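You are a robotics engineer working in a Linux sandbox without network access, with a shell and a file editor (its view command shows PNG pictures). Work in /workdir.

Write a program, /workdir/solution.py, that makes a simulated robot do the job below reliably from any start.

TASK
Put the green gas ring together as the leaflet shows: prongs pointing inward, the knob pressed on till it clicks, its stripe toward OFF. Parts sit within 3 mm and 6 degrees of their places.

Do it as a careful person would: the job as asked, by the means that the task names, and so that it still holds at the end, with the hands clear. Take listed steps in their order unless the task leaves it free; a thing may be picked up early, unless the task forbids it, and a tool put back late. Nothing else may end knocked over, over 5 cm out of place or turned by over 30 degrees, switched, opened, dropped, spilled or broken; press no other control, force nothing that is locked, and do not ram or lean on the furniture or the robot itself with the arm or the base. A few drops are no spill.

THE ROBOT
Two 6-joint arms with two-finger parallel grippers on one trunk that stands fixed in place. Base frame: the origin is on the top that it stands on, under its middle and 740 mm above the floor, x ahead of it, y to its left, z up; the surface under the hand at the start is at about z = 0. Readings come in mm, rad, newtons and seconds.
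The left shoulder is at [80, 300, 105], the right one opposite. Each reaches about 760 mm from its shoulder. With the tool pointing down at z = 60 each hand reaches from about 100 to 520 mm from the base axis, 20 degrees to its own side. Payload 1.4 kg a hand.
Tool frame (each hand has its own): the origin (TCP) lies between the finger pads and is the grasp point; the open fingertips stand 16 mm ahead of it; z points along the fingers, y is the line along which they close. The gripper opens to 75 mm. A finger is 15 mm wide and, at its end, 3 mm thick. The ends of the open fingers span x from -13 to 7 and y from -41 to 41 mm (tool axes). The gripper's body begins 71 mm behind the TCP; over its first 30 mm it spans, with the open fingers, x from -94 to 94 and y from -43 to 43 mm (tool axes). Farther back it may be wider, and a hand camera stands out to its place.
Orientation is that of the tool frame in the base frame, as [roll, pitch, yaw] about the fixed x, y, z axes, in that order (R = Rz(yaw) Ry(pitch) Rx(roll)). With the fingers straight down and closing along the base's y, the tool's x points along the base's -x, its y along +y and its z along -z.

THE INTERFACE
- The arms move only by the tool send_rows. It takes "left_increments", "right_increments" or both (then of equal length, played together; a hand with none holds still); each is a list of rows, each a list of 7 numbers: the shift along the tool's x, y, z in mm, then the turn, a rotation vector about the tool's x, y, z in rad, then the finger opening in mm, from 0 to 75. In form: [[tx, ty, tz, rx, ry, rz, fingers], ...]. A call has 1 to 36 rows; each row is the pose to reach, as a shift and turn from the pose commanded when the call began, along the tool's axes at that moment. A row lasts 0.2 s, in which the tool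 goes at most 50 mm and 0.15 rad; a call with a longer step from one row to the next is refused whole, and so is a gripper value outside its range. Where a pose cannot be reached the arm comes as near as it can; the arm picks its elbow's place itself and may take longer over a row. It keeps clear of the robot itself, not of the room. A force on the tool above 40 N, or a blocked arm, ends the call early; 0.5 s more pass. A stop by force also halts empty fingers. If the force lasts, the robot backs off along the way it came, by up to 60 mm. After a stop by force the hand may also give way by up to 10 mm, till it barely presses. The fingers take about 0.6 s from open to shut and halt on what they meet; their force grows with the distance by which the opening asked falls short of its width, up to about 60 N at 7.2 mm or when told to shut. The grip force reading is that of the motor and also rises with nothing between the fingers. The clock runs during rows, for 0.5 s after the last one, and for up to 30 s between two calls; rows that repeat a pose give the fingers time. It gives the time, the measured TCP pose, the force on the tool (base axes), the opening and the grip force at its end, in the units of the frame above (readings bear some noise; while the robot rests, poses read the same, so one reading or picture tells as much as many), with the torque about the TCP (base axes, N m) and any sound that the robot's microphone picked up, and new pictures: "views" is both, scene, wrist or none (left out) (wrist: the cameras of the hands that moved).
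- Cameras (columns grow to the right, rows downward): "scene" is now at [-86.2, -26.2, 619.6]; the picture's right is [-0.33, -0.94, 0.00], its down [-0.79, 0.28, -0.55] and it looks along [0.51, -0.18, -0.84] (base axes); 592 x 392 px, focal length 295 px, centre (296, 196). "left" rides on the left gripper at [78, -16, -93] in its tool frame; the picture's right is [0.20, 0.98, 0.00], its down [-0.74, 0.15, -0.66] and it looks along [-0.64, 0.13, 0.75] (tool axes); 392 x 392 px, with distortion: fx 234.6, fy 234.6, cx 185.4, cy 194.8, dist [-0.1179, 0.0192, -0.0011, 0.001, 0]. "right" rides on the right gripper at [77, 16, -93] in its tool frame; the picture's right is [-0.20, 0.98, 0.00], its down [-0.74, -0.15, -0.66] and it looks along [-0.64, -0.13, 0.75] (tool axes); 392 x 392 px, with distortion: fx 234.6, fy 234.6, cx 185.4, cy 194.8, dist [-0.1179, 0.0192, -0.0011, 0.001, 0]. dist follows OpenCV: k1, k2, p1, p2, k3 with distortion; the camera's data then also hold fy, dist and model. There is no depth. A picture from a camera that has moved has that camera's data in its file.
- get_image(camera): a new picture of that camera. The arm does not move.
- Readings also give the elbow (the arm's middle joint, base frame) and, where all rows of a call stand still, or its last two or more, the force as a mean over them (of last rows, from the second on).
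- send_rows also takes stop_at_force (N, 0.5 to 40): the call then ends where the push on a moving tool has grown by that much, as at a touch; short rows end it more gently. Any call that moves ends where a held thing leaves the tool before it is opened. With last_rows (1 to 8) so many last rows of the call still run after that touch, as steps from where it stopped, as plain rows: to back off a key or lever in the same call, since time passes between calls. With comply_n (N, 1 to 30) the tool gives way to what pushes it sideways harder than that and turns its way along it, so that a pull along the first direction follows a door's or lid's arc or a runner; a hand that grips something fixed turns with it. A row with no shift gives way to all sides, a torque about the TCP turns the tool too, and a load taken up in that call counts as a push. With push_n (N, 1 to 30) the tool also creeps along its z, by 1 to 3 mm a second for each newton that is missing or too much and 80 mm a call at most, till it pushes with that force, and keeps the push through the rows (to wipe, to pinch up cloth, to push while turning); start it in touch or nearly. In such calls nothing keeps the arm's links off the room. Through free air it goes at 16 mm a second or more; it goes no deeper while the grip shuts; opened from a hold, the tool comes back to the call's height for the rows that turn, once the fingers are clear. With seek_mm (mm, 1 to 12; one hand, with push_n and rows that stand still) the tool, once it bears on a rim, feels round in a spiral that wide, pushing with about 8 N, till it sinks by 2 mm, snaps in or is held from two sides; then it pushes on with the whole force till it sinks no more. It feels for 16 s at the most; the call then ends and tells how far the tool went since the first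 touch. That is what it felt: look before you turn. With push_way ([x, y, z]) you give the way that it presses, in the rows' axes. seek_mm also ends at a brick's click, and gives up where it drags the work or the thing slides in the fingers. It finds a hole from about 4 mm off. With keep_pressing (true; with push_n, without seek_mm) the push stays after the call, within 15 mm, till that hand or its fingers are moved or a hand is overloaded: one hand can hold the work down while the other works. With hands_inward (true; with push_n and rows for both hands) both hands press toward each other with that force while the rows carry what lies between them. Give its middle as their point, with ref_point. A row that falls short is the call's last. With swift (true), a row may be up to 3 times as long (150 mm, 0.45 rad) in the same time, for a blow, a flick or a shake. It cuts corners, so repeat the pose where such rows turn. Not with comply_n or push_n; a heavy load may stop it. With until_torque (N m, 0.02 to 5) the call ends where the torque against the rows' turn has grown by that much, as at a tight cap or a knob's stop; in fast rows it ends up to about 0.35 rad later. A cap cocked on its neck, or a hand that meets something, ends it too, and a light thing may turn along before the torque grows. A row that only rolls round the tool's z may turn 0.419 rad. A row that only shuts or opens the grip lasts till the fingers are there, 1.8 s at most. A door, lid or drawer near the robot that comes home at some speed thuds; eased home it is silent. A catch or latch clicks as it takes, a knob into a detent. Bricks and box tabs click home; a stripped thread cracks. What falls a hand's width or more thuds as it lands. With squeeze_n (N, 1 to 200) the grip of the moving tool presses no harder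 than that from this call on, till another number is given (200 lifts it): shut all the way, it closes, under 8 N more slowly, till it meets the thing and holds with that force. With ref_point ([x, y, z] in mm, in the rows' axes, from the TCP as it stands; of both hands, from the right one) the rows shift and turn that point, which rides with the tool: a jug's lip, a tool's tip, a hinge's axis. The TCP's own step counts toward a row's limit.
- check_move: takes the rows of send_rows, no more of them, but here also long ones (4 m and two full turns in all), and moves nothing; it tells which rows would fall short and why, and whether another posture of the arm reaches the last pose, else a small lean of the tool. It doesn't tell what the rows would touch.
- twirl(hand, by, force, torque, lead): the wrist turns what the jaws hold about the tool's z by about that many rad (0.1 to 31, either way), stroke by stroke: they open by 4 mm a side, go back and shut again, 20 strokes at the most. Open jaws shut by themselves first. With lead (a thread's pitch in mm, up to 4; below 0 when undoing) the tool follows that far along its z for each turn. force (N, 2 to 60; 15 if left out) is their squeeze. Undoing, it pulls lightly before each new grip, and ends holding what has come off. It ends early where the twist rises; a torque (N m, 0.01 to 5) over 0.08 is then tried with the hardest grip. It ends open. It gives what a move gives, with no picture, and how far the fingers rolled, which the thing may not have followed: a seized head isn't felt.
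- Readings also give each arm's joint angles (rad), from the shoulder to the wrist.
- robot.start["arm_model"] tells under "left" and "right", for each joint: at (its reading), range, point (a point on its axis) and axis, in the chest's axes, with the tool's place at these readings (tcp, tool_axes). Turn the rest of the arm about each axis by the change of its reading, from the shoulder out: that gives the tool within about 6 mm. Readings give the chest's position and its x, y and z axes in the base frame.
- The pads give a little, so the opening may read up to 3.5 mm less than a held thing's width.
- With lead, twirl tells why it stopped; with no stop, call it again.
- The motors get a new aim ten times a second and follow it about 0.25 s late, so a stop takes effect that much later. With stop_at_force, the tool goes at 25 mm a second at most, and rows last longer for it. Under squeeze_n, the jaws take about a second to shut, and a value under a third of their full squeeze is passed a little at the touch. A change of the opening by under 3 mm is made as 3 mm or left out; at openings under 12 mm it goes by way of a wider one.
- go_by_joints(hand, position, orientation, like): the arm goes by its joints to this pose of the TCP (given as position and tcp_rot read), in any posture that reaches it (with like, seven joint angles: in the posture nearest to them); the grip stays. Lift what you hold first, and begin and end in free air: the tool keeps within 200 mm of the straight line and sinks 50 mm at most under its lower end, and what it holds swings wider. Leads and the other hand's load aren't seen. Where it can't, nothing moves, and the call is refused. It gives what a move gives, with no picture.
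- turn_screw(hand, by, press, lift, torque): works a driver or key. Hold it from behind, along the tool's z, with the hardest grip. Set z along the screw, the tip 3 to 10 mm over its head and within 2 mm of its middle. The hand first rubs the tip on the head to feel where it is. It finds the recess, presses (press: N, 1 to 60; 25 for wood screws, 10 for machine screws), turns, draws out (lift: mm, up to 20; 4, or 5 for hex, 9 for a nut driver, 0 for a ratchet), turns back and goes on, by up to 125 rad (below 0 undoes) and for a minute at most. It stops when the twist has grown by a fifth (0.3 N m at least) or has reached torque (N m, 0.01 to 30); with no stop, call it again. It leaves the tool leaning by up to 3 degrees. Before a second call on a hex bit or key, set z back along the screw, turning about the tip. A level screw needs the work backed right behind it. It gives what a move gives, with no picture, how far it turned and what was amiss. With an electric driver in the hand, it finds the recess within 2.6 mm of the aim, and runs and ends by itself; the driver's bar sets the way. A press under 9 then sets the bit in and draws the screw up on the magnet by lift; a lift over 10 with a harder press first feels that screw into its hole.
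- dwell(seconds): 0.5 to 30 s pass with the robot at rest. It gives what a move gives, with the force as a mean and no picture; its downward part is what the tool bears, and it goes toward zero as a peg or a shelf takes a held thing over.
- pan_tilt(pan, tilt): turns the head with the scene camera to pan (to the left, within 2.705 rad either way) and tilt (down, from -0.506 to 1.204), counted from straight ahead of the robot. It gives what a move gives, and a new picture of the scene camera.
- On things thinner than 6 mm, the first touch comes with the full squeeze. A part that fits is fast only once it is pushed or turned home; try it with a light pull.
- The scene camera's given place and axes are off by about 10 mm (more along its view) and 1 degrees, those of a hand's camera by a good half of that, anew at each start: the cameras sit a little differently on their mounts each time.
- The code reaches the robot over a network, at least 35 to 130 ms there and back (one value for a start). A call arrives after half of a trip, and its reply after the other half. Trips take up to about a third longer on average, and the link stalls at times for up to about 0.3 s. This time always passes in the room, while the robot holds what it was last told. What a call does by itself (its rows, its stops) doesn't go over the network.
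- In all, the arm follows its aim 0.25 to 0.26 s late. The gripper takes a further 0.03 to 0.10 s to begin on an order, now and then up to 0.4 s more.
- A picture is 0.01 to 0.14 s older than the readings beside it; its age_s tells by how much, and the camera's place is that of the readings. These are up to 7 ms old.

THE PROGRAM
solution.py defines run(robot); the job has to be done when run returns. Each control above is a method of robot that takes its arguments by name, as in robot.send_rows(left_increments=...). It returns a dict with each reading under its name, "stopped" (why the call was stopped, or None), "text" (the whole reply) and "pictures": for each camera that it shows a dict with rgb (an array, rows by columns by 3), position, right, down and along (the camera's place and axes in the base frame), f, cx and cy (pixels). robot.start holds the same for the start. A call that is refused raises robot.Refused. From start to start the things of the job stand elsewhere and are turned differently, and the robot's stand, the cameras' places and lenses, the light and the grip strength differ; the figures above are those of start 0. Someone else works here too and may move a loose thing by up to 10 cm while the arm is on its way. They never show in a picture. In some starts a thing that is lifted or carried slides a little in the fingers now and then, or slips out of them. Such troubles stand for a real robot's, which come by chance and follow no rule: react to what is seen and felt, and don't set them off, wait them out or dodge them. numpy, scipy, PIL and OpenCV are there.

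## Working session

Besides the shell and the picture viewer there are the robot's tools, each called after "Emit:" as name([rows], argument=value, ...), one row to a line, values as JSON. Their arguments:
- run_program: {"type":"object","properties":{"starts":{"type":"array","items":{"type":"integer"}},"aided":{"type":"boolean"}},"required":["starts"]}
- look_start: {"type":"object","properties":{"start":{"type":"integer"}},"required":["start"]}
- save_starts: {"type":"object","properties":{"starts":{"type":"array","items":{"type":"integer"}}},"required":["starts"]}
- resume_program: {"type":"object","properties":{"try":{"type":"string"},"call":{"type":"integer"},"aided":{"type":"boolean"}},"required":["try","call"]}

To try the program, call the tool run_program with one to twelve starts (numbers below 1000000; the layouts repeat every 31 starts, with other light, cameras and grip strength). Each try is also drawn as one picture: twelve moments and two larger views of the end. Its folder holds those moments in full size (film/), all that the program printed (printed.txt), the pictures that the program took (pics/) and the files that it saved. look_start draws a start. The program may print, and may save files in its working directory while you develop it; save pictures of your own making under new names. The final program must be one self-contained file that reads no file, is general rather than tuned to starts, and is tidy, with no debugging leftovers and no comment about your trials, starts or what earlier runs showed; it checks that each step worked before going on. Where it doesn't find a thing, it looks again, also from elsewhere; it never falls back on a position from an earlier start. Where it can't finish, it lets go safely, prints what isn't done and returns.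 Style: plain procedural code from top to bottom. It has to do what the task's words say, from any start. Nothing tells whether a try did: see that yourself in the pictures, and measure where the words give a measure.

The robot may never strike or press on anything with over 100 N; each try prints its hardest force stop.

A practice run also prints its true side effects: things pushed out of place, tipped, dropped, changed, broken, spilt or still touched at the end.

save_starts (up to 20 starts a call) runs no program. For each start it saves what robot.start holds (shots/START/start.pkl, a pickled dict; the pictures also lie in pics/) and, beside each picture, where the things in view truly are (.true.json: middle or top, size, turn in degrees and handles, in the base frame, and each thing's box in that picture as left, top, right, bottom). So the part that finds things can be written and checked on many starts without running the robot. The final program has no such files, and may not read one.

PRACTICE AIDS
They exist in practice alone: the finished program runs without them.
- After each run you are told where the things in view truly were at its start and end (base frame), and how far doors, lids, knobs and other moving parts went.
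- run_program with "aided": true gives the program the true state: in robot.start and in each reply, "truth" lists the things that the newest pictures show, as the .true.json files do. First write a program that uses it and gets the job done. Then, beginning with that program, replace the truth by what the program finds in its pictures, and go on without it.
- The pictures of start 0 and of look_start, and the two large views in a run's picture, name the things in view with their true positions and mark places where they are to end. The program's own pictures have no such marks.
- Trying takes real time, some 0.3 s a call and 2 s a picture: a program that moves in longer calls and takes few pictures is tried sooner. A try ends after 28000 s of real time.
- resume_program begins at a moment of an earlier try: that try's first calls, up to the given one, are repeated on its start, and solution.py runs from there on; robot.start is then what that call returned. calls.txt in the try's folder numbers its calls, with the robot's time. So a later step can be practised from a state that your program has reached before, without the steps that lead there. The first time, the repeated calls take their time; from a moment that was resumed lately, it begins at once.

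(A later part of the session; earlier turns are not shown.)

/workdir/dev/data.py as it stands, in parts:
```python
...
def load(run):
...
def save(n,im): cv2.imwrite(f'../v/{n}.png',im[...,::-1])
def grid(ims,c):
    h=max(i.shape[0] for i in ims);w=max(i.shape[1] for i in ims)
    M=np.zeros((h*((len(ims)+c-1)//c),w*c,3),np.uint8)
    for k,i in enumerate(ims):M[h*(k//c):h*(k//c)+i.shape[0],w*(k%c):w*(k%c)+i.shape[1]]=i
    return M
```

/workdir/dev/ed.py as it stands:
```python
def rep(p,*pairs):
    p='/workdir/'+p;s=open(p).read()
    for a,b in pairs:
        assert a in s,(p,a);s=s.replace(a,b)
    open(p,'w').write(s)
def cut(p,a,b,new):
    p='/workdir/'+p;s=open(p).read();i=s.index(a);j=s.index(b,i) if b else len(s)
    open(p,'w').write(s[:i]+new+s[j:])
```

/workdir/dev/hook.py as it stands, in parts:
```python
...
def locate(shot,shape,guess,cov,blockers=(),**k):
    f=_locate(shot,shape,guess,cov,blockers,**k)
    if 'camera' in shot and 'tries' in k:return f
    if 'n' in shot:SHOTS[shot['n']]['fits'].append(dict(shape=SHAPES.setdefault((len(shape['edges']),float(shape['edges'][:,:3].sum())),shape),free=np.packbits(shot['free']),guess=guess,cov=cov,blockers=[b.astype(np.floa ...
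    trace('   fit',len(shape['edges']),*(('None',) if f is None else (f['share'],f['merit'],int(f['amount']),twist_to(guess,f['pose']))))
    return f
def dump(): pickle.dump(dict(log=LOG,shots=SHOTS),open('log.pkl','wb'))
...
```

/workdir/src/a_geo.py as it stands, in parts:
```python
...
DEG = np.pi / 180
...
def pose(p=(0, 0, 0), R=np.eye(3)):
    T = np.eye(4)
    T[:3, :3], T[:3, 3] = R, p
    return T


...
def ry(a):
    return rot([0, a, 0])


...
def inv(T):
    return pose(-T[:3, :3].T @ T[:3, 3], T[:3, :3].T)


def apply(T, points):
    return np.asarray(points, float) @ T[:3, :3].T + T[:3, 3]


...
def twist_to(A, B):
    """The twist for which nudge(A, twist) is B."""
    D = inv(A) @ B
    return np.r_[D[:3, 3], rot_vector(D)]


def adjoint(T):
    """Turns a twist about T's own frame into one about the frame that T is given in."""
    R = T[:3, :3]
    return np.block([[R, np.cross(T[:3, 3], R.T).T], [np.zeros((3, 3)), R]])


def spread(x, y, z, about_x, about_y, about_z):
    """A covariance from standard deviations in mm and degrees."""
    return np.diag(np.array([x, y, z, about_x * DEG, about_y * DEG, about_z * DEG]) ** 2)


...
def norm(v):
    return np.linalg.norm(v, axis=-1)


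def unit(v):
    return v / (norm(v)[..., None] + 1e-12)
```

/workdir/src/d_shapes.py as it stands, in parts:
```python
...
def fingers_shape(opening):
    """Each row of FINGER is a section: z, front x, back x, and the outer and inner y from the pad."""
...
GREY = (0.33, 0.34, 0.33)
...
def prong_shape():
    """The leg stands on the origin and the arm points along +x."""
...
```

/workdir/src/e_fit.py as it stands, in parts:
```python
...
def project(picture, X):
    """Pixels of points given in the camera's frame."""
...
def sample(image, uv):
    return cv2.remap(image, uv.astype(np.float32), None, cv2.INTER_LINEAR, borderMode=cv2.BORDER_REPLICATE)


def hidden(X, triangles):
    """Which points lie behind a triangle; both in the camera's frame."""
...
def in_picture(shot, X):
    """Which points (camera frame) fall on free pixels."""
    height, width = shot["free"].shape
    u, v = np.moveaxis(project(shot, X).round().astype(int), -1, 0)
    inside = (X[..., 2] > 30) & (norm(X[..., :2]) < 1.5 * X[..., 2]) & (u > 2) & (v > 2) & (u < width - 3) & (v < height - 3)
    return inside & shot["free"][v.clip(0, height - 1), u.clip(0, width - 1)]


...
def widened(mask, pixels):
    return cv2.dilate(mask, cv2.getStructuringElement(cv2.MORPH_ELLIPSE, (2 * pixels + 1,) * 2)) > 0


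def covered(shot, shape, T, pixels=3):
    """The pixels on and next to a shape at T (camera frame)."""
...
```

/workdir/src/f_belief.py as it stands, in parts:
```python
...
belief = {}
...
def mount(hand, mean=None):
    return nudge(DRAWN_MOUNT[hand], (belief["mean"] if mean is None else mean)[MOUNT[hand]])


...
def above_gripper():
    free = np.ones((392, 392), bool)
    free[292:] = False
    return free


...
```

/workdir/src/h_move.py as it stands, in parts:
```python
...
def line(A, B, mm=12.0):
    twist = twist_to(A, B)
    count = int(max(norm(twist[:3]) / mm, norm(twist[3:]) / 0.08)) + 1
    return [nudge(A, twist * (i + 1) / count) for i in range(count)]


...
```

View /workdir/v/a.png

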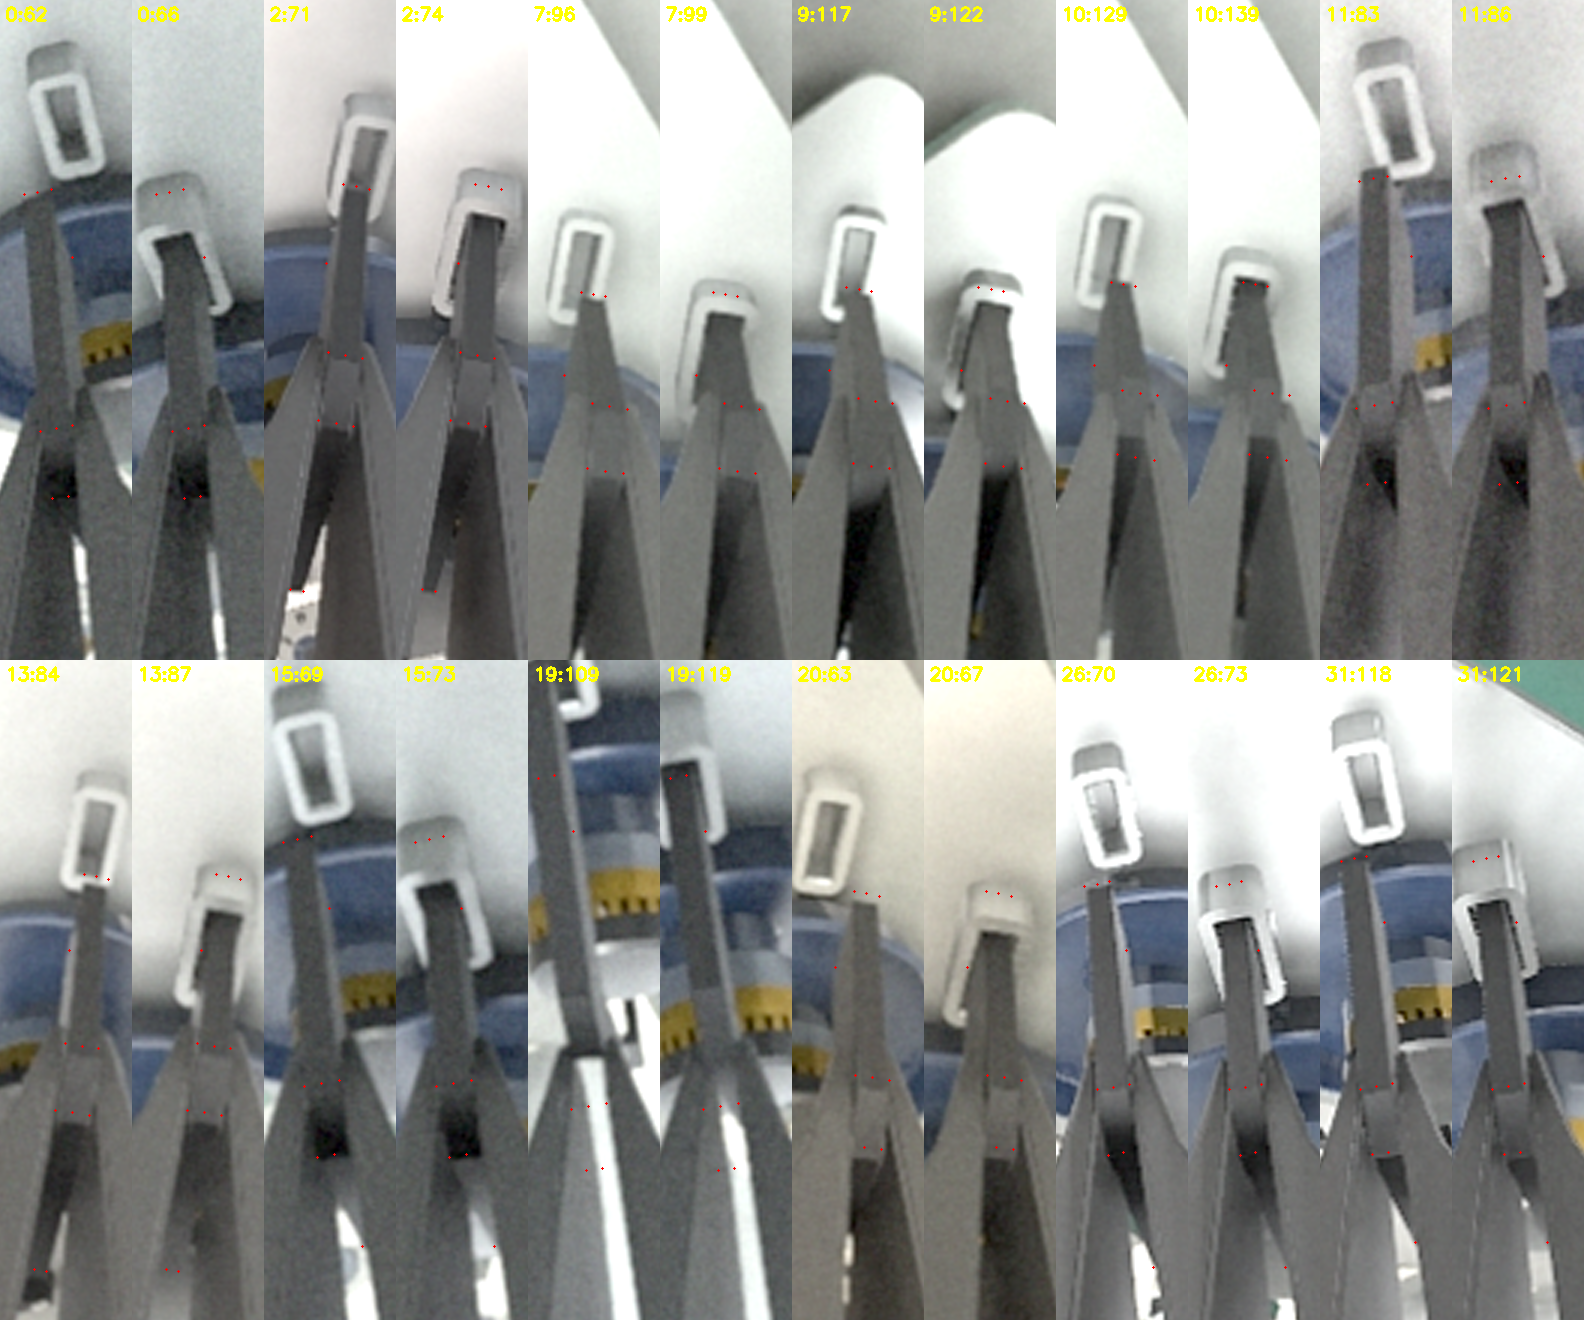

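```bash
cd /workdir/dev; export OMP_NUM_THREADS=1 OPENBLAS_NUM_THREADS=1; cat > h2.py <<'E'
from v0 import *
import sys
G=pickle.load(open('held.pkl','rb'))
def prong2(w):
    s=prong_shape();E=s['edges'].copy();cross=np.abs(E[:,4])>0.99
    E[cross,14]*=w
    return dict(s,edges=E,mix=GREY)
SH=prong2(float(sys.argv[1]))
def est(g,x,P):
    s=dict(x['shot']);hand=s['hand'];M=inv(mount(hand));s['free']=above_gripper()
    bl=[apply(M,fingers_shape(s['opening'])['triangles'])]
    if x['base']:bl.append(apply(x['base'][1],x['base'][0]['triangles']))
    # frame at the pads with the prong's axes
    F=pose(apply(inv(P),[0,0,6]))
    A=adjoint(F);cov=A@spread(1.5,1.0,2.2,1.2,2.5,1.5)@A.T
    out=[]
    for sl in (0,4,8,12,16,20):
        f=locate(s,SH,M@P@pose([0,0,-sl]),cov,bl,tries=3)
        if f:out.append((f['merit']-0.04*(sl>0),f))
    m,f=max(out,key=lambda o:o[0])
    d=twist_to(M@P@F,f['pose']@F)/[1,1,1,DEG,DEG,DEG];foot=twist_to(M@P,f['pose'])
    return f,d,foot
R={}
for k in range(int(sys.argv[2]),len(G),2):
    g=G[k];belief.update(g['belief']);T=inv(g['pose']);line_=''
    for x in g['shots'][:6]:
        f,d,foot=est(g,x,g['pose']);R[k,x['i']]=f['pose']
        line_+=' |%5.1f%5.1f%5.1f %2.0f'%(-d[2],foot[0],d[4],100*f['share'])
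    print('%2d %s %s%3d'%(k,g['run'],'arm' if T[0,0]>0 else 'bck',round(-np.arcsin(T[2,0])/DEG))+line_,flush=True)
pickle.dump(R,open(f'h2_{sys.argv[2]}.pkl','wb'))
E
time (python3 h2.py 6 0 > o0.txt & python3 h2.py 6 1 > o1.txt; wait); sort -n o0.txt o1.txt
```

```text
 0 021_17 bck 23 | -0.2  0.8  0.0 67 | -0.3  0.6 -0.3 42 | 16.1 -2.8  2.1 41 | -0.2 -6.3  4.9 48 | -0.2 -5.5  4.3 45 | -0.3  0.2 -0.2 34
 1 021_17 bck 34 | -0.3  0.8 -0.3 77 | -0.3 -8.3  6.1 47 | -0.6  0.3 -0.0 48 | -0.6 -6.6  5.1 56 | -0.5 -1.1  1.3 54
 2 021_18 bck  9 | -4.6 -6.2  2.2 64 | -0.3  0.7  0.3 54 | -0.3  0.7  0.2 59 | -0.6 -3.7  3.5 55 | -0.8  0.0  0.4 49
 3 021_18 bck  9 |  0.4  0.8  0.2 62 |  0.3  0.9  0.1 63 |  0.5  0.9  0.3 64 | -2.5 -3.7  1.4 65 | -0.4 -0.2  0.5 52
 4 021_26 bck 17 | -0.7 -7.3  5.5 61 |  1.6 -2.1  0.4 46 | -0.3  0.1  0.3 47 |  0.0 -4.3  1.5 52 |  1.2  1.5 -2.2 36
 5 021_26 bck 16 | -0.4 -7.2  5.4 62 |  0.2  0.5  0.2 64 |  0.3  0.7  0.0 65 |  0.3  0.6  0.1 65 | -0.0 -0.5  0.9 56
 6 021_3 bck 24 |  0.4  1.0 -0.1 67 |  0.3  0.0  0.3 49 |  0.1  1.1 -0.6 55 |  0.3 -2.3  2.2 51 |  0.2  1.1 -0.5 56 | -0.6 -0.4  0.5 38
 7 022_32 bck -9 |  1.1 -3.2  4.1 61 | -1.0  0.7  0.0 53 | -1.0 -5.8  5.2 55 | -1.2 -2.4  2.4 51 | -0.9  1.1 -0.4 40
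 8 022_32 arm 29 | -0.1 -2.7  1.0 70 |  0.1 -2.8  0.9 82 | -0.3 -2.0  0.9 71 | -0.3 -2.3  0.9 75 | -0.2 -2.4  0.9 73 | -0.3 -2.2  0.9 72
 9 022_32 bck -9 |  1.3 -1.8  2.9 57 | -2.0  0.1  1.2 40 | -0.8  0.6  0.4 46 | -1.2 -2.9  3.0 47 | -2.2 -2.3  3.6 49 |  1.8 -1.4  0.2 51
10 022_32 bck -9 |  2.6 -1.0 -0.4 47 |  3.2  0.4 -1.6 51 |  2.9 -4.9  2.4 56 |  3.1 -0.3 -1.2 57 |  2.9 -0.1 -1.4 55 |  3.0 -0.4 -1.2 56
11 022_34 bck 17 |  6.2  2.2 -0.9 64 |  4.0  0.2 -0.5 58 |  3.2 -4.1  3.2 54 |  3.8 -0.8  0.4 52 |  3.8  0.4 -0.9 45
12 022_34 arm 16 | 14.0 -0.2  0.2 62 | 14.6 -1.5  0.8 71 | 13.0  2.7 -1.1 66 | 14.6 -1.6  0.9 65 | 14.6 -1.4  0.8 68 | 14.6 -1.3  0.7 69
13 022_47 bck  8 | -0.8  1.4  0.1 50 | -1.5  1.3 -0.3 48 | -0.7  1.5  0.0 57 | -1.1  1.3  0.0 52 | -1.6  0.6  0.2 41
14 022_47 arm  8 |  4.0  1.4  0.7 61 |  9.5 -3.3  2.7 70 |  1.5  1.6  2.0 57 |  9.0 -1.6  1.8 59 |  8.9 -1.0  1.5 60 |  9.1 -1.6  1.7 66
15 022_48 bck 23 | -0.7  0.3  0.5 65 | -0.1 -2.1  2.8 46 | -0.6 -3.7  3.1 41 | -0.6  0.0  0.3 53 | -0.5  0.0  0.3 50 | -0.7 -0.3  0.5 44
16 022_48 arm 16 | -1.8  0.9  1.0 56 | -1.8  0.6  1.1 74 | -1.8  0.7  1.1 71 | -1.6  0.6  1.1 73 | -1.2 -0.9  1.6 67
17 022_48 arm-19 | -1.9  2.9 -2.8 64 | -0.2 -0.9 -0.1 50 | -0.3  3.8 -5.4 43 | -0.1  2.4 -4.2 42 | -2.3  1.7 -1.6 46 |  0.7 -1.8  0.3 44
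18 022_48 arm  8 | -1.1 -0.4  0.7 65 | -1.1 -0.5  0.7 65 | -1.2 -0.4  0.6 60 | -1.2 -0.2  0.6 63 | -0.7 -1.4  1.1 42
19 022_48 bck 46 | 19.1 -1.1  1.4 67 | 19.3 -7.1  5.7 70 | 19.9 -8.1  9.0 80 | 18.3 -1.1  0.2 58 | 18.6  4.5 -3.0 66 | 18.4  2.3 -2.0 61
20 022_49 bck  9 | -1.4 -6.1  5.7 54 | -1.9  1.1 -0.3 48 | -1.9  1.0 -0.2 49 | -1.4 -5.5  5.3 54 | -1.6 -5.0  4.7 52 | -1.9  1.3 -0.6 46
21 022_49 arm  0 | -0.3 -1.2  0.8 62 | -0.8 -1.0  1.0 64 | -0.8 -0.8  0.9 59 |  1.9  1.9 -1.6 51 | -0.7 -1.1  1.1 41
22 022_49 bck  9 | -1.0 -4.6  4.3 57 | -1.2  0.8 -0.2 46 | -0.4  1.0  0.5 57 | -1.0 -5.4  4.9 51 | -1.4  1.2 -0.6 47
23 022_49 arm  8 | -0.5 -0.5  0.8 61 | -0.4 -1.1  1.2 72 | -0.4 -1.1  1.2 66 | -0.4 -0.8  1.0 67 | -0.0 -2.0  1.5 54
24 022_49 bck  9 | -0.7 -3.5  3.5 58 | -1.1  1.1 -0.5 43 | -1.0  1.1 -0.5 48 | -0.8 -4.9  4.4 50 | -1.1  0.9 -0.3 43
25 022_49 bck  8 | -0.3 -5.9  5.3 60 | -0.7 -0.4  0.6 50 | -0.7  0.8 -0.3 50 | -0.7 -3.7  3.2 51 | -0.7  0.2  0.1 38
26 022_57 bck 16 | -0.2  1.2 -0.7 63 |  5.1  5.2 -5.1 57 |  4.4 -3.5  0.5 51 |  6.3  6.0 -4.5 65 | 14.9 -0.7  1.1 52
27 022_57 arm 16 | -0.5 -0.5  0.6 67 | -0.6 -0.1  0.5 80 | -0.6 -0.1  0.5 77 | -0.6 -0.1  0.5 77 | -0.7 -0.0  0.5 77 | -0.7  0.2  0.3 75
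28 022_57 bck 16 |  0.1  0.3 -0.1 67 |  6.0  4.9 -2.2 61 | 13.3 -1.5 -0.2 60 |  7.2  0.9 -0.4 59 |  4.6 -1.4  1.3 63 |  9.8 -1.6  2.5 51
29 022_57 arm  8 | -2.2  0.6  0.2 73 | -2.3  0.6  0.2 75 | -2.4  0.8  0.1 73 | -2.2  0.6  0.1 73 | -2.0 -0.1  0.4 63
30 022_57 bck 15 |  0.6  0.9 -0.5 77 |  5.6  4.7 -2.8 67 | 16.4 -0.8  2.3 58 |  0.2  0.5 -0.4 53 |  9.4 -2.0  3.3 55
31 022_57 bck 23 | -0.7  0.9 -0.3 68 | -0.6 -2.1  1.9 53 | -0.6  0.9 -0.3 58 | -0.8 -7.2  5.3 55 | -0.9  0.2  0.3 50
32 024_32 bck 24 |  0.5 -3.1  2.3 54 | -0.6  0.6 -0.1 64 | -0.4  0.8 -0.2 63
33 024_34 bck 24 |  1.3  1.6 -1.0 60 | -0.6  1.5 -0.6 76 | -0.6  1.5 -0.6 73
34 024_34 bck 24 | 16.5 10.7 -7.4 74 | 17.2  4.5 -2.0 80 | 16.6  4.1 -2.3 82
35 024_34 bck 23 |  0.3 -1.7  1.7 63 |  0.4  1.4 -0.9 69 |  0.1  1.1 -0.3 66
36 024_34 bck 24 |  8.8  2.7 -1.2 66 | -0.2  0.7  0.1 73 | -0.0  0.9 -0.4 73
37 024_48 bck 29 |  0.3  1.1 -0.0 62 |  0.2  1.0 -0.3 69 |  0.3  1.1 -0.1 67
38 024_48 arm-27 | -0.4  2.7 -2.7 70 |  2.6 -1.4  1.6 65 |  2.7 -1.3  1.4 66
39 024_48 arm-27 |  0.3  2.8 -2.7 75 | -0.3  0.3 -0.3 65 |  0.0  0.4 -0.4 66
real	0m43.612s
user	1m13.787s
sys	0m10.130s
```

```bash
cd /workdir/dev; export OMP_NUM_THREADS=1 OPENBLAS_NUM_THREADS=1; cat > h3.py <<'E'
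from v0 import *
import sys
from scipy.ndimage import map_coordinates, gaussian_filter
G=pickle.load(open('held.pkl','rb'))
OUT=np.array([(-10.8, 0), (10.8, 0), (10.8, 55), (51.1, 63.8), (51.1, 68), (-4.6, 68), (-10.8, 57.8)])
CORN=OUT.copy();CORN[0,0]=-10.2;CORN[1,0]=10.2
PAD=np.array([1,52.])
XS,ZS=np.arange(-13,13.1,.5),np.arange(-28,9.1,.5)
S,X,TH=np.meshgrid(np.arange(-4,22.1,.5),np.arange(-5,5.1,.5),np.arange(-7,7.1,.5)*DEG,indexing='ij')
def corner_maps(shot,T,cur,fingers,rim):
    """T: camera pose of the unslid prong"""
    img=cv2.GaussianBlur(shot['rgb'].astype(np.float32),(0,0),.5)
    eye=inv(T)[:3,3][[0,2]];maps={}
    own=apply(T@pose([0,0,-cur]),prong_shape()['triangles'])
    gx,gz=np.meshgrid(XS,ZS,indexing='ij')
    for k,c in enumerate(CORN):
        faces=[]
        for sgn in (-1,1):
            n=CORN[(k+sgn)%7];d=unit(n-c)*sgn
            if unit(eye-c+[0,cur])@[d[1],-d[0]]>0.08:faces.append(n)
        ys=np.array([-2.,-1,0,1,2])
        P0=apply(T,[(c[0],y,c[1]-cur) for y in ys])
        ys=ys[~hidden(P0,own)]
        if not faces or len(ys)<2:continue
        z=c[1]+gz
        if k<2:z=np.maximum(z,rim)
        Xc=apply(T,np.stack(np.broadcast_arrays((c[0]+gx)[...,None],ys,z[...,None]),-1)).reshape(-1,3)
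        vis=(~hidden(Xc,fingers)&in_picture(shot,Xc)).reshape(-1,len(ys)).astype(np.float32)
        uv=project(shot,Xc);u0=project(shot,P0[2])
        ways=[project(shot,apply(T,[n[0],0,n[1]-cur]))-u0 for n in faces]
        def prof(offs):
            v=sample(img,uv[:,None]+offs).reshape(len(vis),len(ys),len(offs),3)
            return (v*vis[:,:,None,None]).sum(1)/np.maximum(vis.sum(1),1)[:,None,None]
        var=np.mean([prof(unit(w)*np.linspace(1.6,np.clip(norm(w)-1.2,1.7,7),5)[:,None]).var(1).sum(1) for w in ways],axis=0)
        d=unit(max(ways,key=norm));p=prof(d*np.arange(-2.25,2.3,.75)[:,None])
        steps=((p[:,2:]-p[:,:-2])**2).sum(2);step=steps[:,2]
        e=step/(step+K1*var+K2)*(step/(steps.max(1)+1e-6))**2
        w=np.minimum(vis.sum(1)/3,1)
        maps[k]=(w*(np.log(FL+e)-np.log(FL+E0))).reshape(gx.shape)
    return maps
K1,K2,FL,E0,TEMP=4,60,.06,.2,1.0
def gauss(*a):return np.exp(-.5*sum(x*x for x in a))
def nrm(p):return p/p.sum()
P0=nrm(gauss((S+.5)/1.0,X/.6,TH/(.6*DEG)))
def slidp():return nrm(gauss(X/(.7+.08*np.abs(S)),TH/(1.6*DEG))/(.7+.08*np.abs(S))*(S>1))
def run_grasp(g):
    belief.update(g['belief']);hand=g['shots'][0]['shot']['hand'];M=inv(mount(hand));P=g['pose'];post=P0;cur=0;out=[];dbg=[]
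    for n,x in enumerate(g['shots'][:7]):
        s=dict(x['shot'],free=above_gripper());T=M@P
        fingers=apply(M,fingers_shape(s['opening'])['triangles'])
        rim=-99
        if x['base']:
            stove=len(x['base'][0]['edges'])>1500 and np.ptp(x['base'][0]['triangles'][...,0])>200
            B=inv(x['base'][1])@T;rim=(70.7 if stove else 24)-B[2,3]
        maps=corner_maps(s,T,cur,fingers,rim)
        L=0
        for k,m in maps.items():
            a,b=CORN[k]-PAD
            dx=X+b*TH;dz=-S-a*TH
            L=L+map_coordinates(m,[(dx-XS[0])/.5,(dz-ZS[0])/.5],order=1,mode='nearest')
        ps=.15 if n<2 else .02
        keep=gaussian_filter(post,.6)
        if n:
            sm=np.cumsum(gaussian_filter(post,(0,2,3)),0);pri=(1-ps)*keep+ps*nrm(sm)
        else:pri=(1-ps)*post+ps*slidp()
        post=nrm(pri*np.exp(TEMP*L))
        i=np.unravel_index(gaussian_filter(post,1.5).argmax(),S.shape)
        near=post*gauss((S-S[i])/2,(X-X[i])/1.5,(TH-TH[i])/(1.5*DEG));conf=post[np.abs(S-S[i])<3].sum();near=nrm(near)
        cur,xx,th=(near*S).sum(),(near*X).sum(),(near*TH).sum()
        out.append((cur,xx-52*th,th/DEG,conf));dbg.append((cur,xx,th))
        # lateral
        U=T@pose([PAD[0]+xx,0,PAD[1]-cur],ry(th))@pose([-PAD[0],0,-PAD[1]])
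        f=locate(dict(x['shot']),prong_shape(),U,spread(.01,1.0,.01,1,.01,1.5) if n==0 else spread(.01,.4,.01,.4,.01,.6),tries=2)
        if f and f['share']>.35:P=P@inv(T)@f['pose']@inv(U)@T
    return out
if __name__=='__main__':
  for k in range(int(sys.argv[1]),len(G),2):
    g=G[k];T=inv(g['pose']);o=run_grasp(g)
    print('%2d %s %s%3d'%(k,g['run'],'arm' if T[0,0]>0 else 'bck',round(-np.arcsin(T[2,0])/DEG))+''.join(' |%5.1f%5.1f%5.1f%s'%(a,b,c,'?' if d<.9 else ' ') for a,b,c,d in o),flush=True)
E
time (python3 h3.py 0 > o0.txt & python3 h3.py 1 > o1.txt; wait); sort -n o0.txt o1.txt
```

```text
 0 021_17 bck 23 | -0.7 -0.0  0.0  | -0.6 -0.0  0.0? | -0.6 -0.1 -0.0  | -0.5 -0.3 -0.0  | -0.5 -0.1 -0.0  | -0.4 -0.1 -0.0 
 1 021_17 bck 34 | -0.3  0.0 -0.0  | -0.3  0.0 -0.0  | -0.4 -0.0 -0.0  | -0.4  0.0 -0.0  | -0.5  0.1  0.0 
 2 021_18 bck  9 | -0.7  0.2  0.2  | -0.5  0.4  0.2  | -0.4  0.7  0.2  | -0.1  0.9  0.2  |  0.0  1.2  0.1 
 3 021_18 bck  9 | -0.4  0.1  0.3  | -0.2  0.4  0.2  |  0.1  0.6  0.2  |  0.3  0.8  0.2  |  0.4  1.2  0.1 
 4 021_26 bck 17 | -0.5  0.0  0.1  | -0.5  0.0  0.1  | -0.5  0.2  0.1  | -0.3  0.3  0.1  | -0.4  0.3  0.1 
 5 021_26 bck 16 | -0.3 -0.1  0.0  | -0.3 -0.1  0.1  | -0.2 -0.0  0.1  | -0.2 -0.0  0.1  | -0.2  0.3  0.1 
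 6 021_3 bck 24 | -0.2 -0.0 -0.0  | -0.1  0.0 -0.0  | -0.1  0.1 -0.0  | -0.1  0.1 -0.0  | -0.0  0.2 -0.0  | -0.3  0.2  0.0 
 7 022_32 bck -9 | -1.1  0.5  0.1  | -1.1  0.5  0.0  | -1.1  0.6  0.0  | -1.1  0.6  0.0  | -1.1  0.6  0.0 
 8 022_32 arm 29 | -0.5 -0.2  0.2  | -0.4 -0.0  0.1  | -0.5  0.2  0.1  | -0.5  0.4  0.1  | -0.6  0.5  0.0  | -0.6  0.6  0.0  | -0.6  0.6  0.0 
 9 022_32 bck -9 | -0.9  0.4  0.0  | -1.0  0.3  0.0? | -1.1  0.3  0.0  | -1.2  0.0  0.0  | -1.4 -0.3  0.0  | -1.6 -0.5  0.1  | -1.9 -0.6  0.1 
10 022_32 bck -9 | -0.9  0.2  0.0  | -0.9  0.1 -0.0? |  7.1  0.8 -0.2? |  8.7  1.5 -0.1? |  8.1  1.2 -0.1? |  8.9  1.5 -0.1? |  9.0  1.5 -0.0?
11 022_34 bck 17 | -0.6 -0.0  0.0  | -0.8 -0.1 -0.0? | -0.9 -0.0  0.0? |  4.6  0.4  0.0? |  4.6  0.5  0.0?
12 022_34 arm 16 | -0.4 -0.3  0.1? | -0.2 -0.2  0.1? | 14.1  0.1  0.0? | 14.0  0.3  0.0  | 14.0  0.3  0.0  | 14.1  0.2 -0.0  | 14.1  0.2 -0.0 
13 022_47 bck  8 | -1.5  0.2  0.2  | -1.8  0.5  0.1  | -1.5  0.5  0.1  | -1.5  0.7  0.1  | -1.4  0.8  0.1 
14 022_47 arm  8 | -0.8  0.0  0.0? | -1.4 -0.1  0.0? |  8.1  1.1  0.2? |  8.1  1.2  0.1  |  8.2  1.2  0.1  |  8.1  1.4  0.0  |  8.1  1.4  0.0 
15 022_48 bck 23 | -0.9  0.0  0.0? | -0.8  0.0  0.0  | -0.8  0.0 -0.0  | -0.8  0.0 -0.0  | -0.7  0.0 -0.0  | -0.8  0.0 -0.0 
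16 022_48 arm 16 | -0.5  0.0  0.1  | -0.8 -0.0  0.1  | -0.9 -0.0  0.1  | -1.0  0.0  0.3  | -1.1 -0.0  0.5 
17 022_48 arm-19 | -1.3 -0.3  0.0  | -1.2 -0.5  0.0  | -1.1 -0.5  0.0  | -1.1 -0.5  0.0  | -1.1 -0.5  0.0  | -1.1 -0.5  0.0 
18 022_48 arm  8 | -0.8  0.2  0.1  | -1.0  0.4  0.1  | -1.1  0.5  0.0  | -1.2  0.6  0.0  | -1.2  0.6  0.0 
19 022_48 bck 46 | -0.9  0.1  0.0? | -0.3  0.0 -0.0? | 19.1  1.8  0.4? | 19.0  1.8  0.3  | 19.0  1.9  0.2  | 19.0  2.4  0.2  | 19.3  3.9  0.1 
20 022_49 bck  9 | -1.8  0.3  0.1  | -2.0  0.5  0.1  | -2.0  0.6  0.1  | -1.9  0.6  0.1  | -1.9  0.7  0.0  | -1.9  0.7  0.0 
21 022_49 arm  0 | -0.6 -0.0  0.0  | -0.7  0.0  0.1  | -1.0  0.3  0.1  | -1.1  0.4  0.1  | -1.1  0.5  0.1 
22 022_49 bck  9 | -1.4  0.1  0.1  | -1.5  0.2  0.1  | -1.5  0.2  0.0  | -1.5  0.3  0.0  | -1.5  0.3  0.0 
23 022_49 arm  8 | -0.3  0.1  0.2  | -0.5  0.4  0.2  | -0.8  0.8  0.1  | -1.0  1.0  0.0  | -1.0  1.0  0.0 
24 022_49 bck  9 | -1.2  0.2  0.0  | -1.2  0.3  0.0  | -1.2  0.3  0.0  | -1.2  0.4  0.0  | -1.1  0.4  0.0 
25 022_49 bck  8 | -1.0  0.1  0.0  | -0.9  0.1  0.0  | -0.9  0.2  0.0  | -0.8  0.3  0.0  | -0.7  0.4 -0.0 
26 022_57 bck 16 | -0.5  0.0 -0.0  | -0.5  0.1  0.0  | -0.5  0.1  0.0  | -0.2  0.4  0.0  | -0.2  0.5  0.1 
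27 022_57 arm 16 | -0.5  0.2  0.2  | -0.9  0.7  0.1  | -1.0  1.0  0.0  | -1.2  1.1  0.0  | -1.3  1.3  0.0  | -1.3  1.3  0.0 
28 022_57 bck 16 | -0.2 -0.0 -0.0  | -0.2 -0.0 -0.0  | -0.2 -0.0 -0.0  | -0.4 -0.0  0.0  | -0.5 -0.0  0.0  | -0.5 -0.1  0.0 
29 022_57 arm  8 | -1.3 -0.0  0.1  | -1.9  0.4  0.1  | -2.3  0.8  0.0  | -2.4  0.9  0.0  | -2.4  0.9 -0.0 
30 022_57 bck 15 |  0.2 -0.1 -0.0  |  0.2  0.0  0.0? |  0.3  0.2  0.0  |  0.3  0.3  0.0  |  0.5  0.4 -0.0 
31 022_57 bck 23 | -0.9  0.1  0.0  | -0.9  0.1  0.0  | -0.9  0.1  0.0  | -0.8  0.2  0.0  | -0.9  0.4  0.0 
32 024_32 bck 24 | -0.7  0.1  0.0  | -0.8  0.0  0.0  | -0.9 -0.1 -0.0 
33 024_34 bck 24 | -0.7  0.1  0.0? | -0.9  0.3  0.1? | -1.1  0.3  0.1?
34 024_34 bck 24 | -0.2 -0.0 -0.0? |  1.1 -0.3 -0.1? |  1.6 -0.3 -0.1?
35 024_34 bck 23 | -0.8 -0.1 -0.0? | -0.7 -0.4 -0.1? | -0.9 -0.4 -0.1?
36 024_34 bck 24 | -0.6  0.0  0.0? | -0.6  0.2  0.1? | -0.7  0.3  0.1?
37 024_48 bck 29 | -0.4  0.0  0.0  | -0.2  0.0  0.0  | -0.1  0.1 -0.0 
38 024_48 arm-27 | -0.8  0.0 -0.1  |  0.4 -0.0  0.1? |  3.0 -0.5  0.6 
39 024_48 arm-27 | -0.2  0.0 -0.0  | -0.1  0.1 -0.1  | -0.1  0.1 -0.1 
real	0m19.037s
user	0m34.376s
sys	0m2.812s
```

```bash
cd /workdir/dev; export OMP_NUM_THREADS=1 OPENBLAS_NUM_THREADS=1; cat > h4.py <<'E'
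from h3 import *
import h3
# evidence per corner along a pure slide, for chosen grasps
ims=[]
for k in map(int,sys.argv[1:]):
    g=G[k];belief.update(g['belief']);hand=g['shots'][0]['shot']['hand'];M=inv(mount(hand));P=g['pose']
    for x in g['shots'][:3]:
        s=dict(x['shot'],free=above_gripper());T=M@P
        f=locate(dict(x['shot']),prong_shape(),T,spread(.01,1.0,.01,1,.01,1.5),tries=2)
        lat=twist_to(T,f['pose'])/[1,1,1,DEG,DEG,DEG]
        maps=corner_maps(s,f['pose'],0,apply(M,fingers_shape(s['opening'])['triangles']),-99)
        im=np.full((150,260,3),255,np.uint8)
        for c,m in maps.items():
            v=m[26,::-1];col=[(255,0,0),(255,0,0),(0,0,0),(0,160,0),(0,0,255),(200,0,200),(0,170,170)][c]
            cv2.polylines(im,[np.c_[np.arange(len(v))*3.4,90-v*45].astype(np.int32)],False,col)
        for z in range(-5,26,5):cv2.line(im,(int((z+9)*6.8),140 if z else 0),(int((z+9)*6.8),150),(150,150,150))
        cv2.putText(im,'%d:%d y%.1f r%.1f w%.1f'%(k,x['i'],lat[1],lat[3],lat[5]),(2,12),0,.4,(0,0,0));ims.append(im)
save('a',grid(ims,6))
E
python3 h4.py 10 11 12 14 19 34 26 28 33 38 17 0
```

```text
(no output)
```

View /workdir/v/a.png

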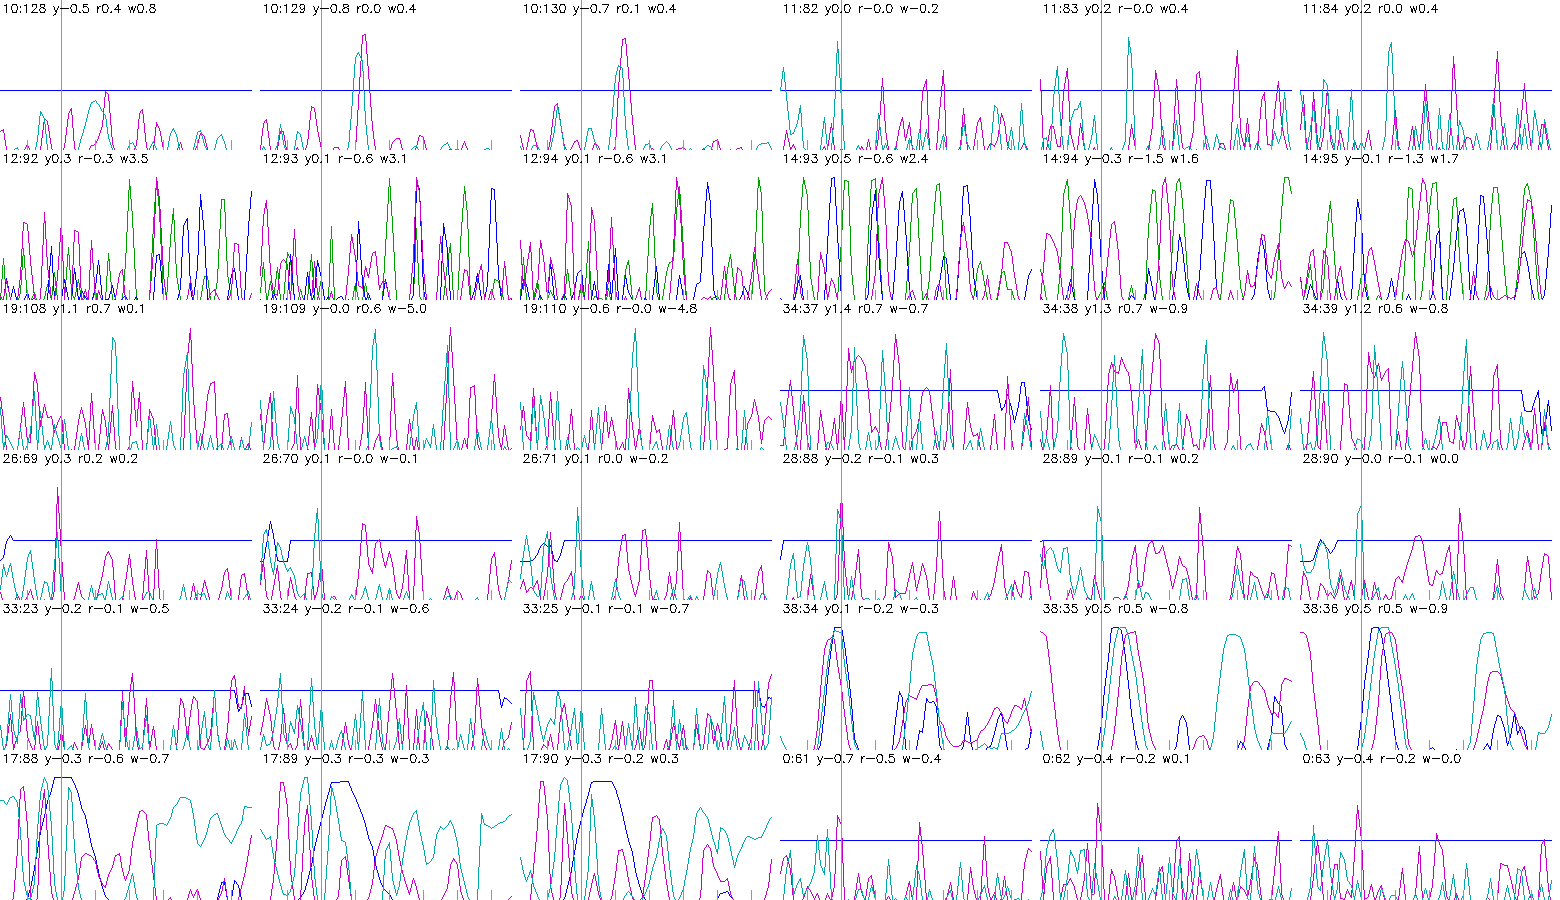

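```bash
cd /workdir/dev; export OMP_NUM_THREADS=1 OPENBLAS_NUM_THREADS=1; python3 - <<'E'
from ed import *
rep('dev/h3.py',("P0=apply(T,[(c[0],y,c[1]-cur) for y in ys])","P0=apply(T,[(OUT[k][0],y,c[1]-cur) for y in ys])"),
("        var=np.mean([prof(unit(w)*np.linspace(1.6,np.clip(norm(w)-1.2,1.7,7),5)[:,None]).var(1).sum(1) for w in ways],axis=0)\n",
"""        ins=[prof(unit(w)*np.linspace(1.6,np.clip(norm(w)-1.2,1.7,7),5)[:,None]) for w in ways]
        var=np.mean([i.var(1).sum(1) for i in ins],axis=0)
        tone=np.log((np.mean(ins,axis=(0,2))+4)/(iron+4))
        like=gauss(np.maximum(tone.mean(1)-.3,0)/.15,(tone[:,2]-tone[:,0])/.15)
"""),
("    gx,gz=np.meshgrid","    iron=np.median(img[above_gripper()&~widened((~covered(shot,dict(triangles=fingers),np.eye(4),0)).astype(np.uint8),3)],axis=0)\n    gx,gz=np.meshgrid"),
("e=step/(step+K1*var+K2)*(step/(steps.max(1)+1e-6))**2","e=like*step/(step+K1*var+K2)*(step/(steps.max(1)+1e-6))**PW\n        e=gaussian_filter(maximum_filter(e.reshape(gx.shape),(1,2)),.7).ravel()"),
("gaussian_filter\n","gaussian_filter,maximum_filter\n"),
("K1,K2,FL,E0,TEMP=4,60,.06,.2,1.0","K1,K2,FL,E0,TEMP,PW=4,100,.1,.2,2.0,1"))
E
python3 h4.py 10 11 12 14 19 34 26 28 33 38 17 0;time (python3 h3.py 0 > o0.txt & python3 h3.py 1 > o1.txt; wait); sort -n o0.txt o1.txt
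```

```text
 0 021_17 bck 23 | -0.9 -0.1  0.0  | -0.8 -0.2  0.1  | -0.9 -0.2 -0.0  | -0.8 -0.3 -0.1  | -0.9 -0.4 -0.0  | -0.7 -0.1 -0.0 
 1 021_17 bck 34 | -0.5  0.1 -0.0  | -0.5 -0.1  0.1  | -0.6 -0.1  0.1  | -0.6 -0.1  0.1  | -0.8 -1.1  0.5 
 2 021_18 bck  9 | -1.0  0.1  0.2  | -1.0  0.0  0.3  | -1.0 -0.0  0.4  | -1.0 -0.2  0.5  | -1.5 -1.0  0.9 
 3 021_18 bck  9 | -0.6  0.0  0.2  | -0.6  0.0  0.3  | -0.5  0.0  0.4  | -0.5 -0.0  0.4  | -0.9 -0.7  0.7 
 4 021_26 bck 17 | -0.7 -0.2  0.2  | -0.7 -0.4  0.3  | -0.8 -0.5  0.4  | -0.8 -0.5  0.4  | -1.0 -0.9  0.5 
 5 021_26 bck 16 | -0.4 -0.1  0.1  | -0.5 -0.2  0.2  | -0.5 -0.2  0.2  | -0.4 -0.2  0.2  | -0.5 -0.1  0.3 
 6 021_3 bck 24 | -0.4  0.1 -0.0  | -0.2 -0.2  0.2  | -0.3  0.1  0.0  | -0.3  0.2 -0.0  | -0.2  0.3  0.0  | -0.4  0.2  0.1 
 7 022_32 bck -9 | -1.2  0.3  0.2  | -1.2  0.2  0.3  | -1.3  0.2  0.3  | -1.4  0.1  0.4  | -1.8 -0.5  0.6 
 8 022_32 arm 29 | -0.9 -0.7  0.6  | -0.8 -1.1  0.6  | -0.7 -1.2  0.6  | -0.6 -1.4  0.6  | -0.6 -1.4  0.6  | -0.6 -1.4  0.6  | -0.4 -1.8  0.6 
 9 022_32 bck -9 | -1.0  0.1  0.3  | -1.2  0.1  0.2  | -1.4 -0.0  0.1  | -1.9 -0.3  0.0  | -2.1 -0.3 -0.1  | -2.7 -0.6 -0.3  | -3.0 -0.4 -0.4 
10 022_32 bck -9 | -1.2  0.3 -0.0? |  6.4  0.6 -0.2? |  6.6  0.6 -0.1? |  5.6 -0.1 -0.0  |  5.4 -0.3  0.0  |  5.2 -0.4  0.1  |  5.1 -0.5  0.1 
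11 022_34 bck 17 | -1.0 -0.0 -0.0  |  4.3 -0.0  0.3? |  4.5  0.1  0.3  |  4.0 -0.9  0.5  |  3.5 -1.4  0.6 
12 022_34 arm 16 | 14.1 -0.7  0.4  | 14.2 -0.6  0.2  | 14.0 -0.3  0.2  | 14.0 -0.2  0.2  | 14.0 -0.1  0.2  | 14.0 -0.2  0.1  | 14.0 -0.1  0.1 
13 022_47 bck  8 | -1.6  0.5  0.0  | -1.9  0.6  0.0  | -1.8  0.6  0.1  | -1.8  0.5  0.1  | -2.2 -0.2  0.4 
14 022_47 arm  8 |  6.1 -1.1  0.6  |  9.1 -2.4  2.0  |  8.5 -1.6  1.8  |  8.4 -0.9  1.4  |  8.4 -0.4  1.1  |  8.4 -0.4  1.0  |  8.4 -0.3  1.0 
15 022_48 bck 23 | -1.1 -0.1  0.1  | -1.0 -0.1  0.2  | -1.1 -0.2  0.2  | -1.0 -0.4  0.4  | -0.9 -0.5  0.4  | -1.1 -0.8  0.5 
16 022_48 arm 16 | -0.6  0.4  0.3  | -1.1  0.5  0.1  | -1.3  0.8  0.0  | -1.4  0.9  0.0  | -1.7  1.3  0.1 
17 022_48 arm-19 | -1.4  0.1 -0.3  | -1.5 -0.1 -0.3  | -1.5 -0.4 -0.1  | -1.5 -0.4 -0.1  | -1.5 -0.5 -0.0  | -1.5 -0.5  0.0 
18 022_48 arm  8 | -0.8 -0.1  0.1  | -1.0 -0.0  0.2  | -1.2  0.2  0.1  | -1.3  0.3  0.1  | -1.5  0.6  0.0 
19 022_48 bck 46 | 18.5 -0.2  0.4? | 18.7  0.1  0.6  | 18.9 -7.5  5.0  | 18.9 -7.3  5.1  | 19.0 -5.2  4.5  | 19.1 -4.0  4.3  | 19.1 -3.8  4.3 
20 022_49 bck  9 | -2.0  0.7 -0.1  | -2.1  0.6  0.0  | -2.2  0.5  0.1  | -2.2  0.4  0.2  | -2.3  0.3  0.2  | -2.8 -0.5  0.3 
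21 022_49 arm  0 | -0.9 -0.2  0.2  | -0.9 -0.3  0.3  | -1.0 -0.2  0.3  | -1.0 -0.2  0.4  | -1.4  0.6 -0.1 
22 022_49 bck  9 | -1.5  0.3  0.0  | -1.6  0.3  0.1  | -1.6  0.2  0.1  | -1.8  0.1  0.1  | -2.1 -0.7  0.4 
23 022_49 arm  8 | -0.4 -0.3  0.3  | -0.5 -0.4  0.5  | -0.6 -0.4  0.6  | -0.7 -0.2  0.6  | -1.0  0.6  0.2 
24 022_49 bck  9 | -1.3  0.4 -0.0  | -1.4  0.5 -0.0  | -1.4  0.4 -0.0  | -1.4  0.4 -0.0  | -1.9 -0.5  0.3 
25 022_49 bck  8 | -1.1  0.2  0.1  | -1.1 -0.4  0.4  | -1.3 -0.2  0.2  | -1.3 -0.1  0.2  | -1.7 -0.8  0.3 
26 022_57 bck 16 | -0.7  0.0  0.0  | -0.7  0.0  0.1  | -0.6 -0.0  0.2  | -0.5  0.1  0.2  | -0.6 -0.1  0.4 
27 022_57 arm 16 | -0.6  0.1  0.2  | -0.7  0.3  0.1  | -0.8  0.5  0.1  | -0.9  0.6  0.1  | -1.0  0.7  0.1  | -1.0  0.6  0.1 
28 022_57 bck 16 | -0.4 -0.3  0.2  | -0.5 -0.5  0.2  | -0.5 -0.5  0.2  | -0.7 -0.6  0.3  | -0.8 -0.7  0.4  | -0.9 -0.8  0.4 
29 022_57 arm  8 | -1.4  0.2 -0.1  | -1.7  0.4 -0.1  | -2.0  0.6 -0.1  | -2.1  0.7 -0.1  | -2.2  0.7 -0.0 
30 022_57 bck 15 | -0.1 -0.0 -0.0  | -0.1 -0.1  0.1  | -0.1 -0.2  0.1  | -0.1 -0.2  0.1  | -0.3 -0.7  0.2 
31 022_57 bck 23 | -1.1  0.1 -0.0  | -1.2  0.0  0.0  | -1.1  0.0  0.1  | -1.1 -0.1  0.1  | -1.5 -0.8  0.4 
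32 024_32 bck 24 | -0.9  0.1  0.0  | -1.0 -0.0  0.0  | -1.1 -0.1  0.0 
33 024_34 bck 24 | -0.9  0.0  0.1  | -1.3  0.4  0.1  | -1.4  0.4  0.1 
34 024_34 bck 24 |  0.4 -0.1 -0.1? |  1.1 -0.2 -0.3? | 15.4  2.8 -2.0?
35 024_34 bck 23 | -0.9 -0.0 -0.0  | -0.9 -0.1 -0.2  | -0.9 -0.0 -0.1 
36 024_34 bck 24 | -0.7  0.0  0.1  | -0.7  0.1  0.3  | -0.6  0.1  0.3 
37 024_48 bck 29 | -0.6 -0.0  0.0  | -0.5  0.0  0.1  | -0.3  0.1  0.1 
38 024_48 arm-27 | -0.8 -0.0 -0.1  |  1.0  0.1  0.1? |  2.7 -0.3  0.5 
39 024_48 arm-27 | -0.3  0.0 -0.0  | -0.3  0.1 -0.1  | -0.3  0.1 -0.1 
real	0m20.240s
user	0m37.108s
sys	0m2.637s
```

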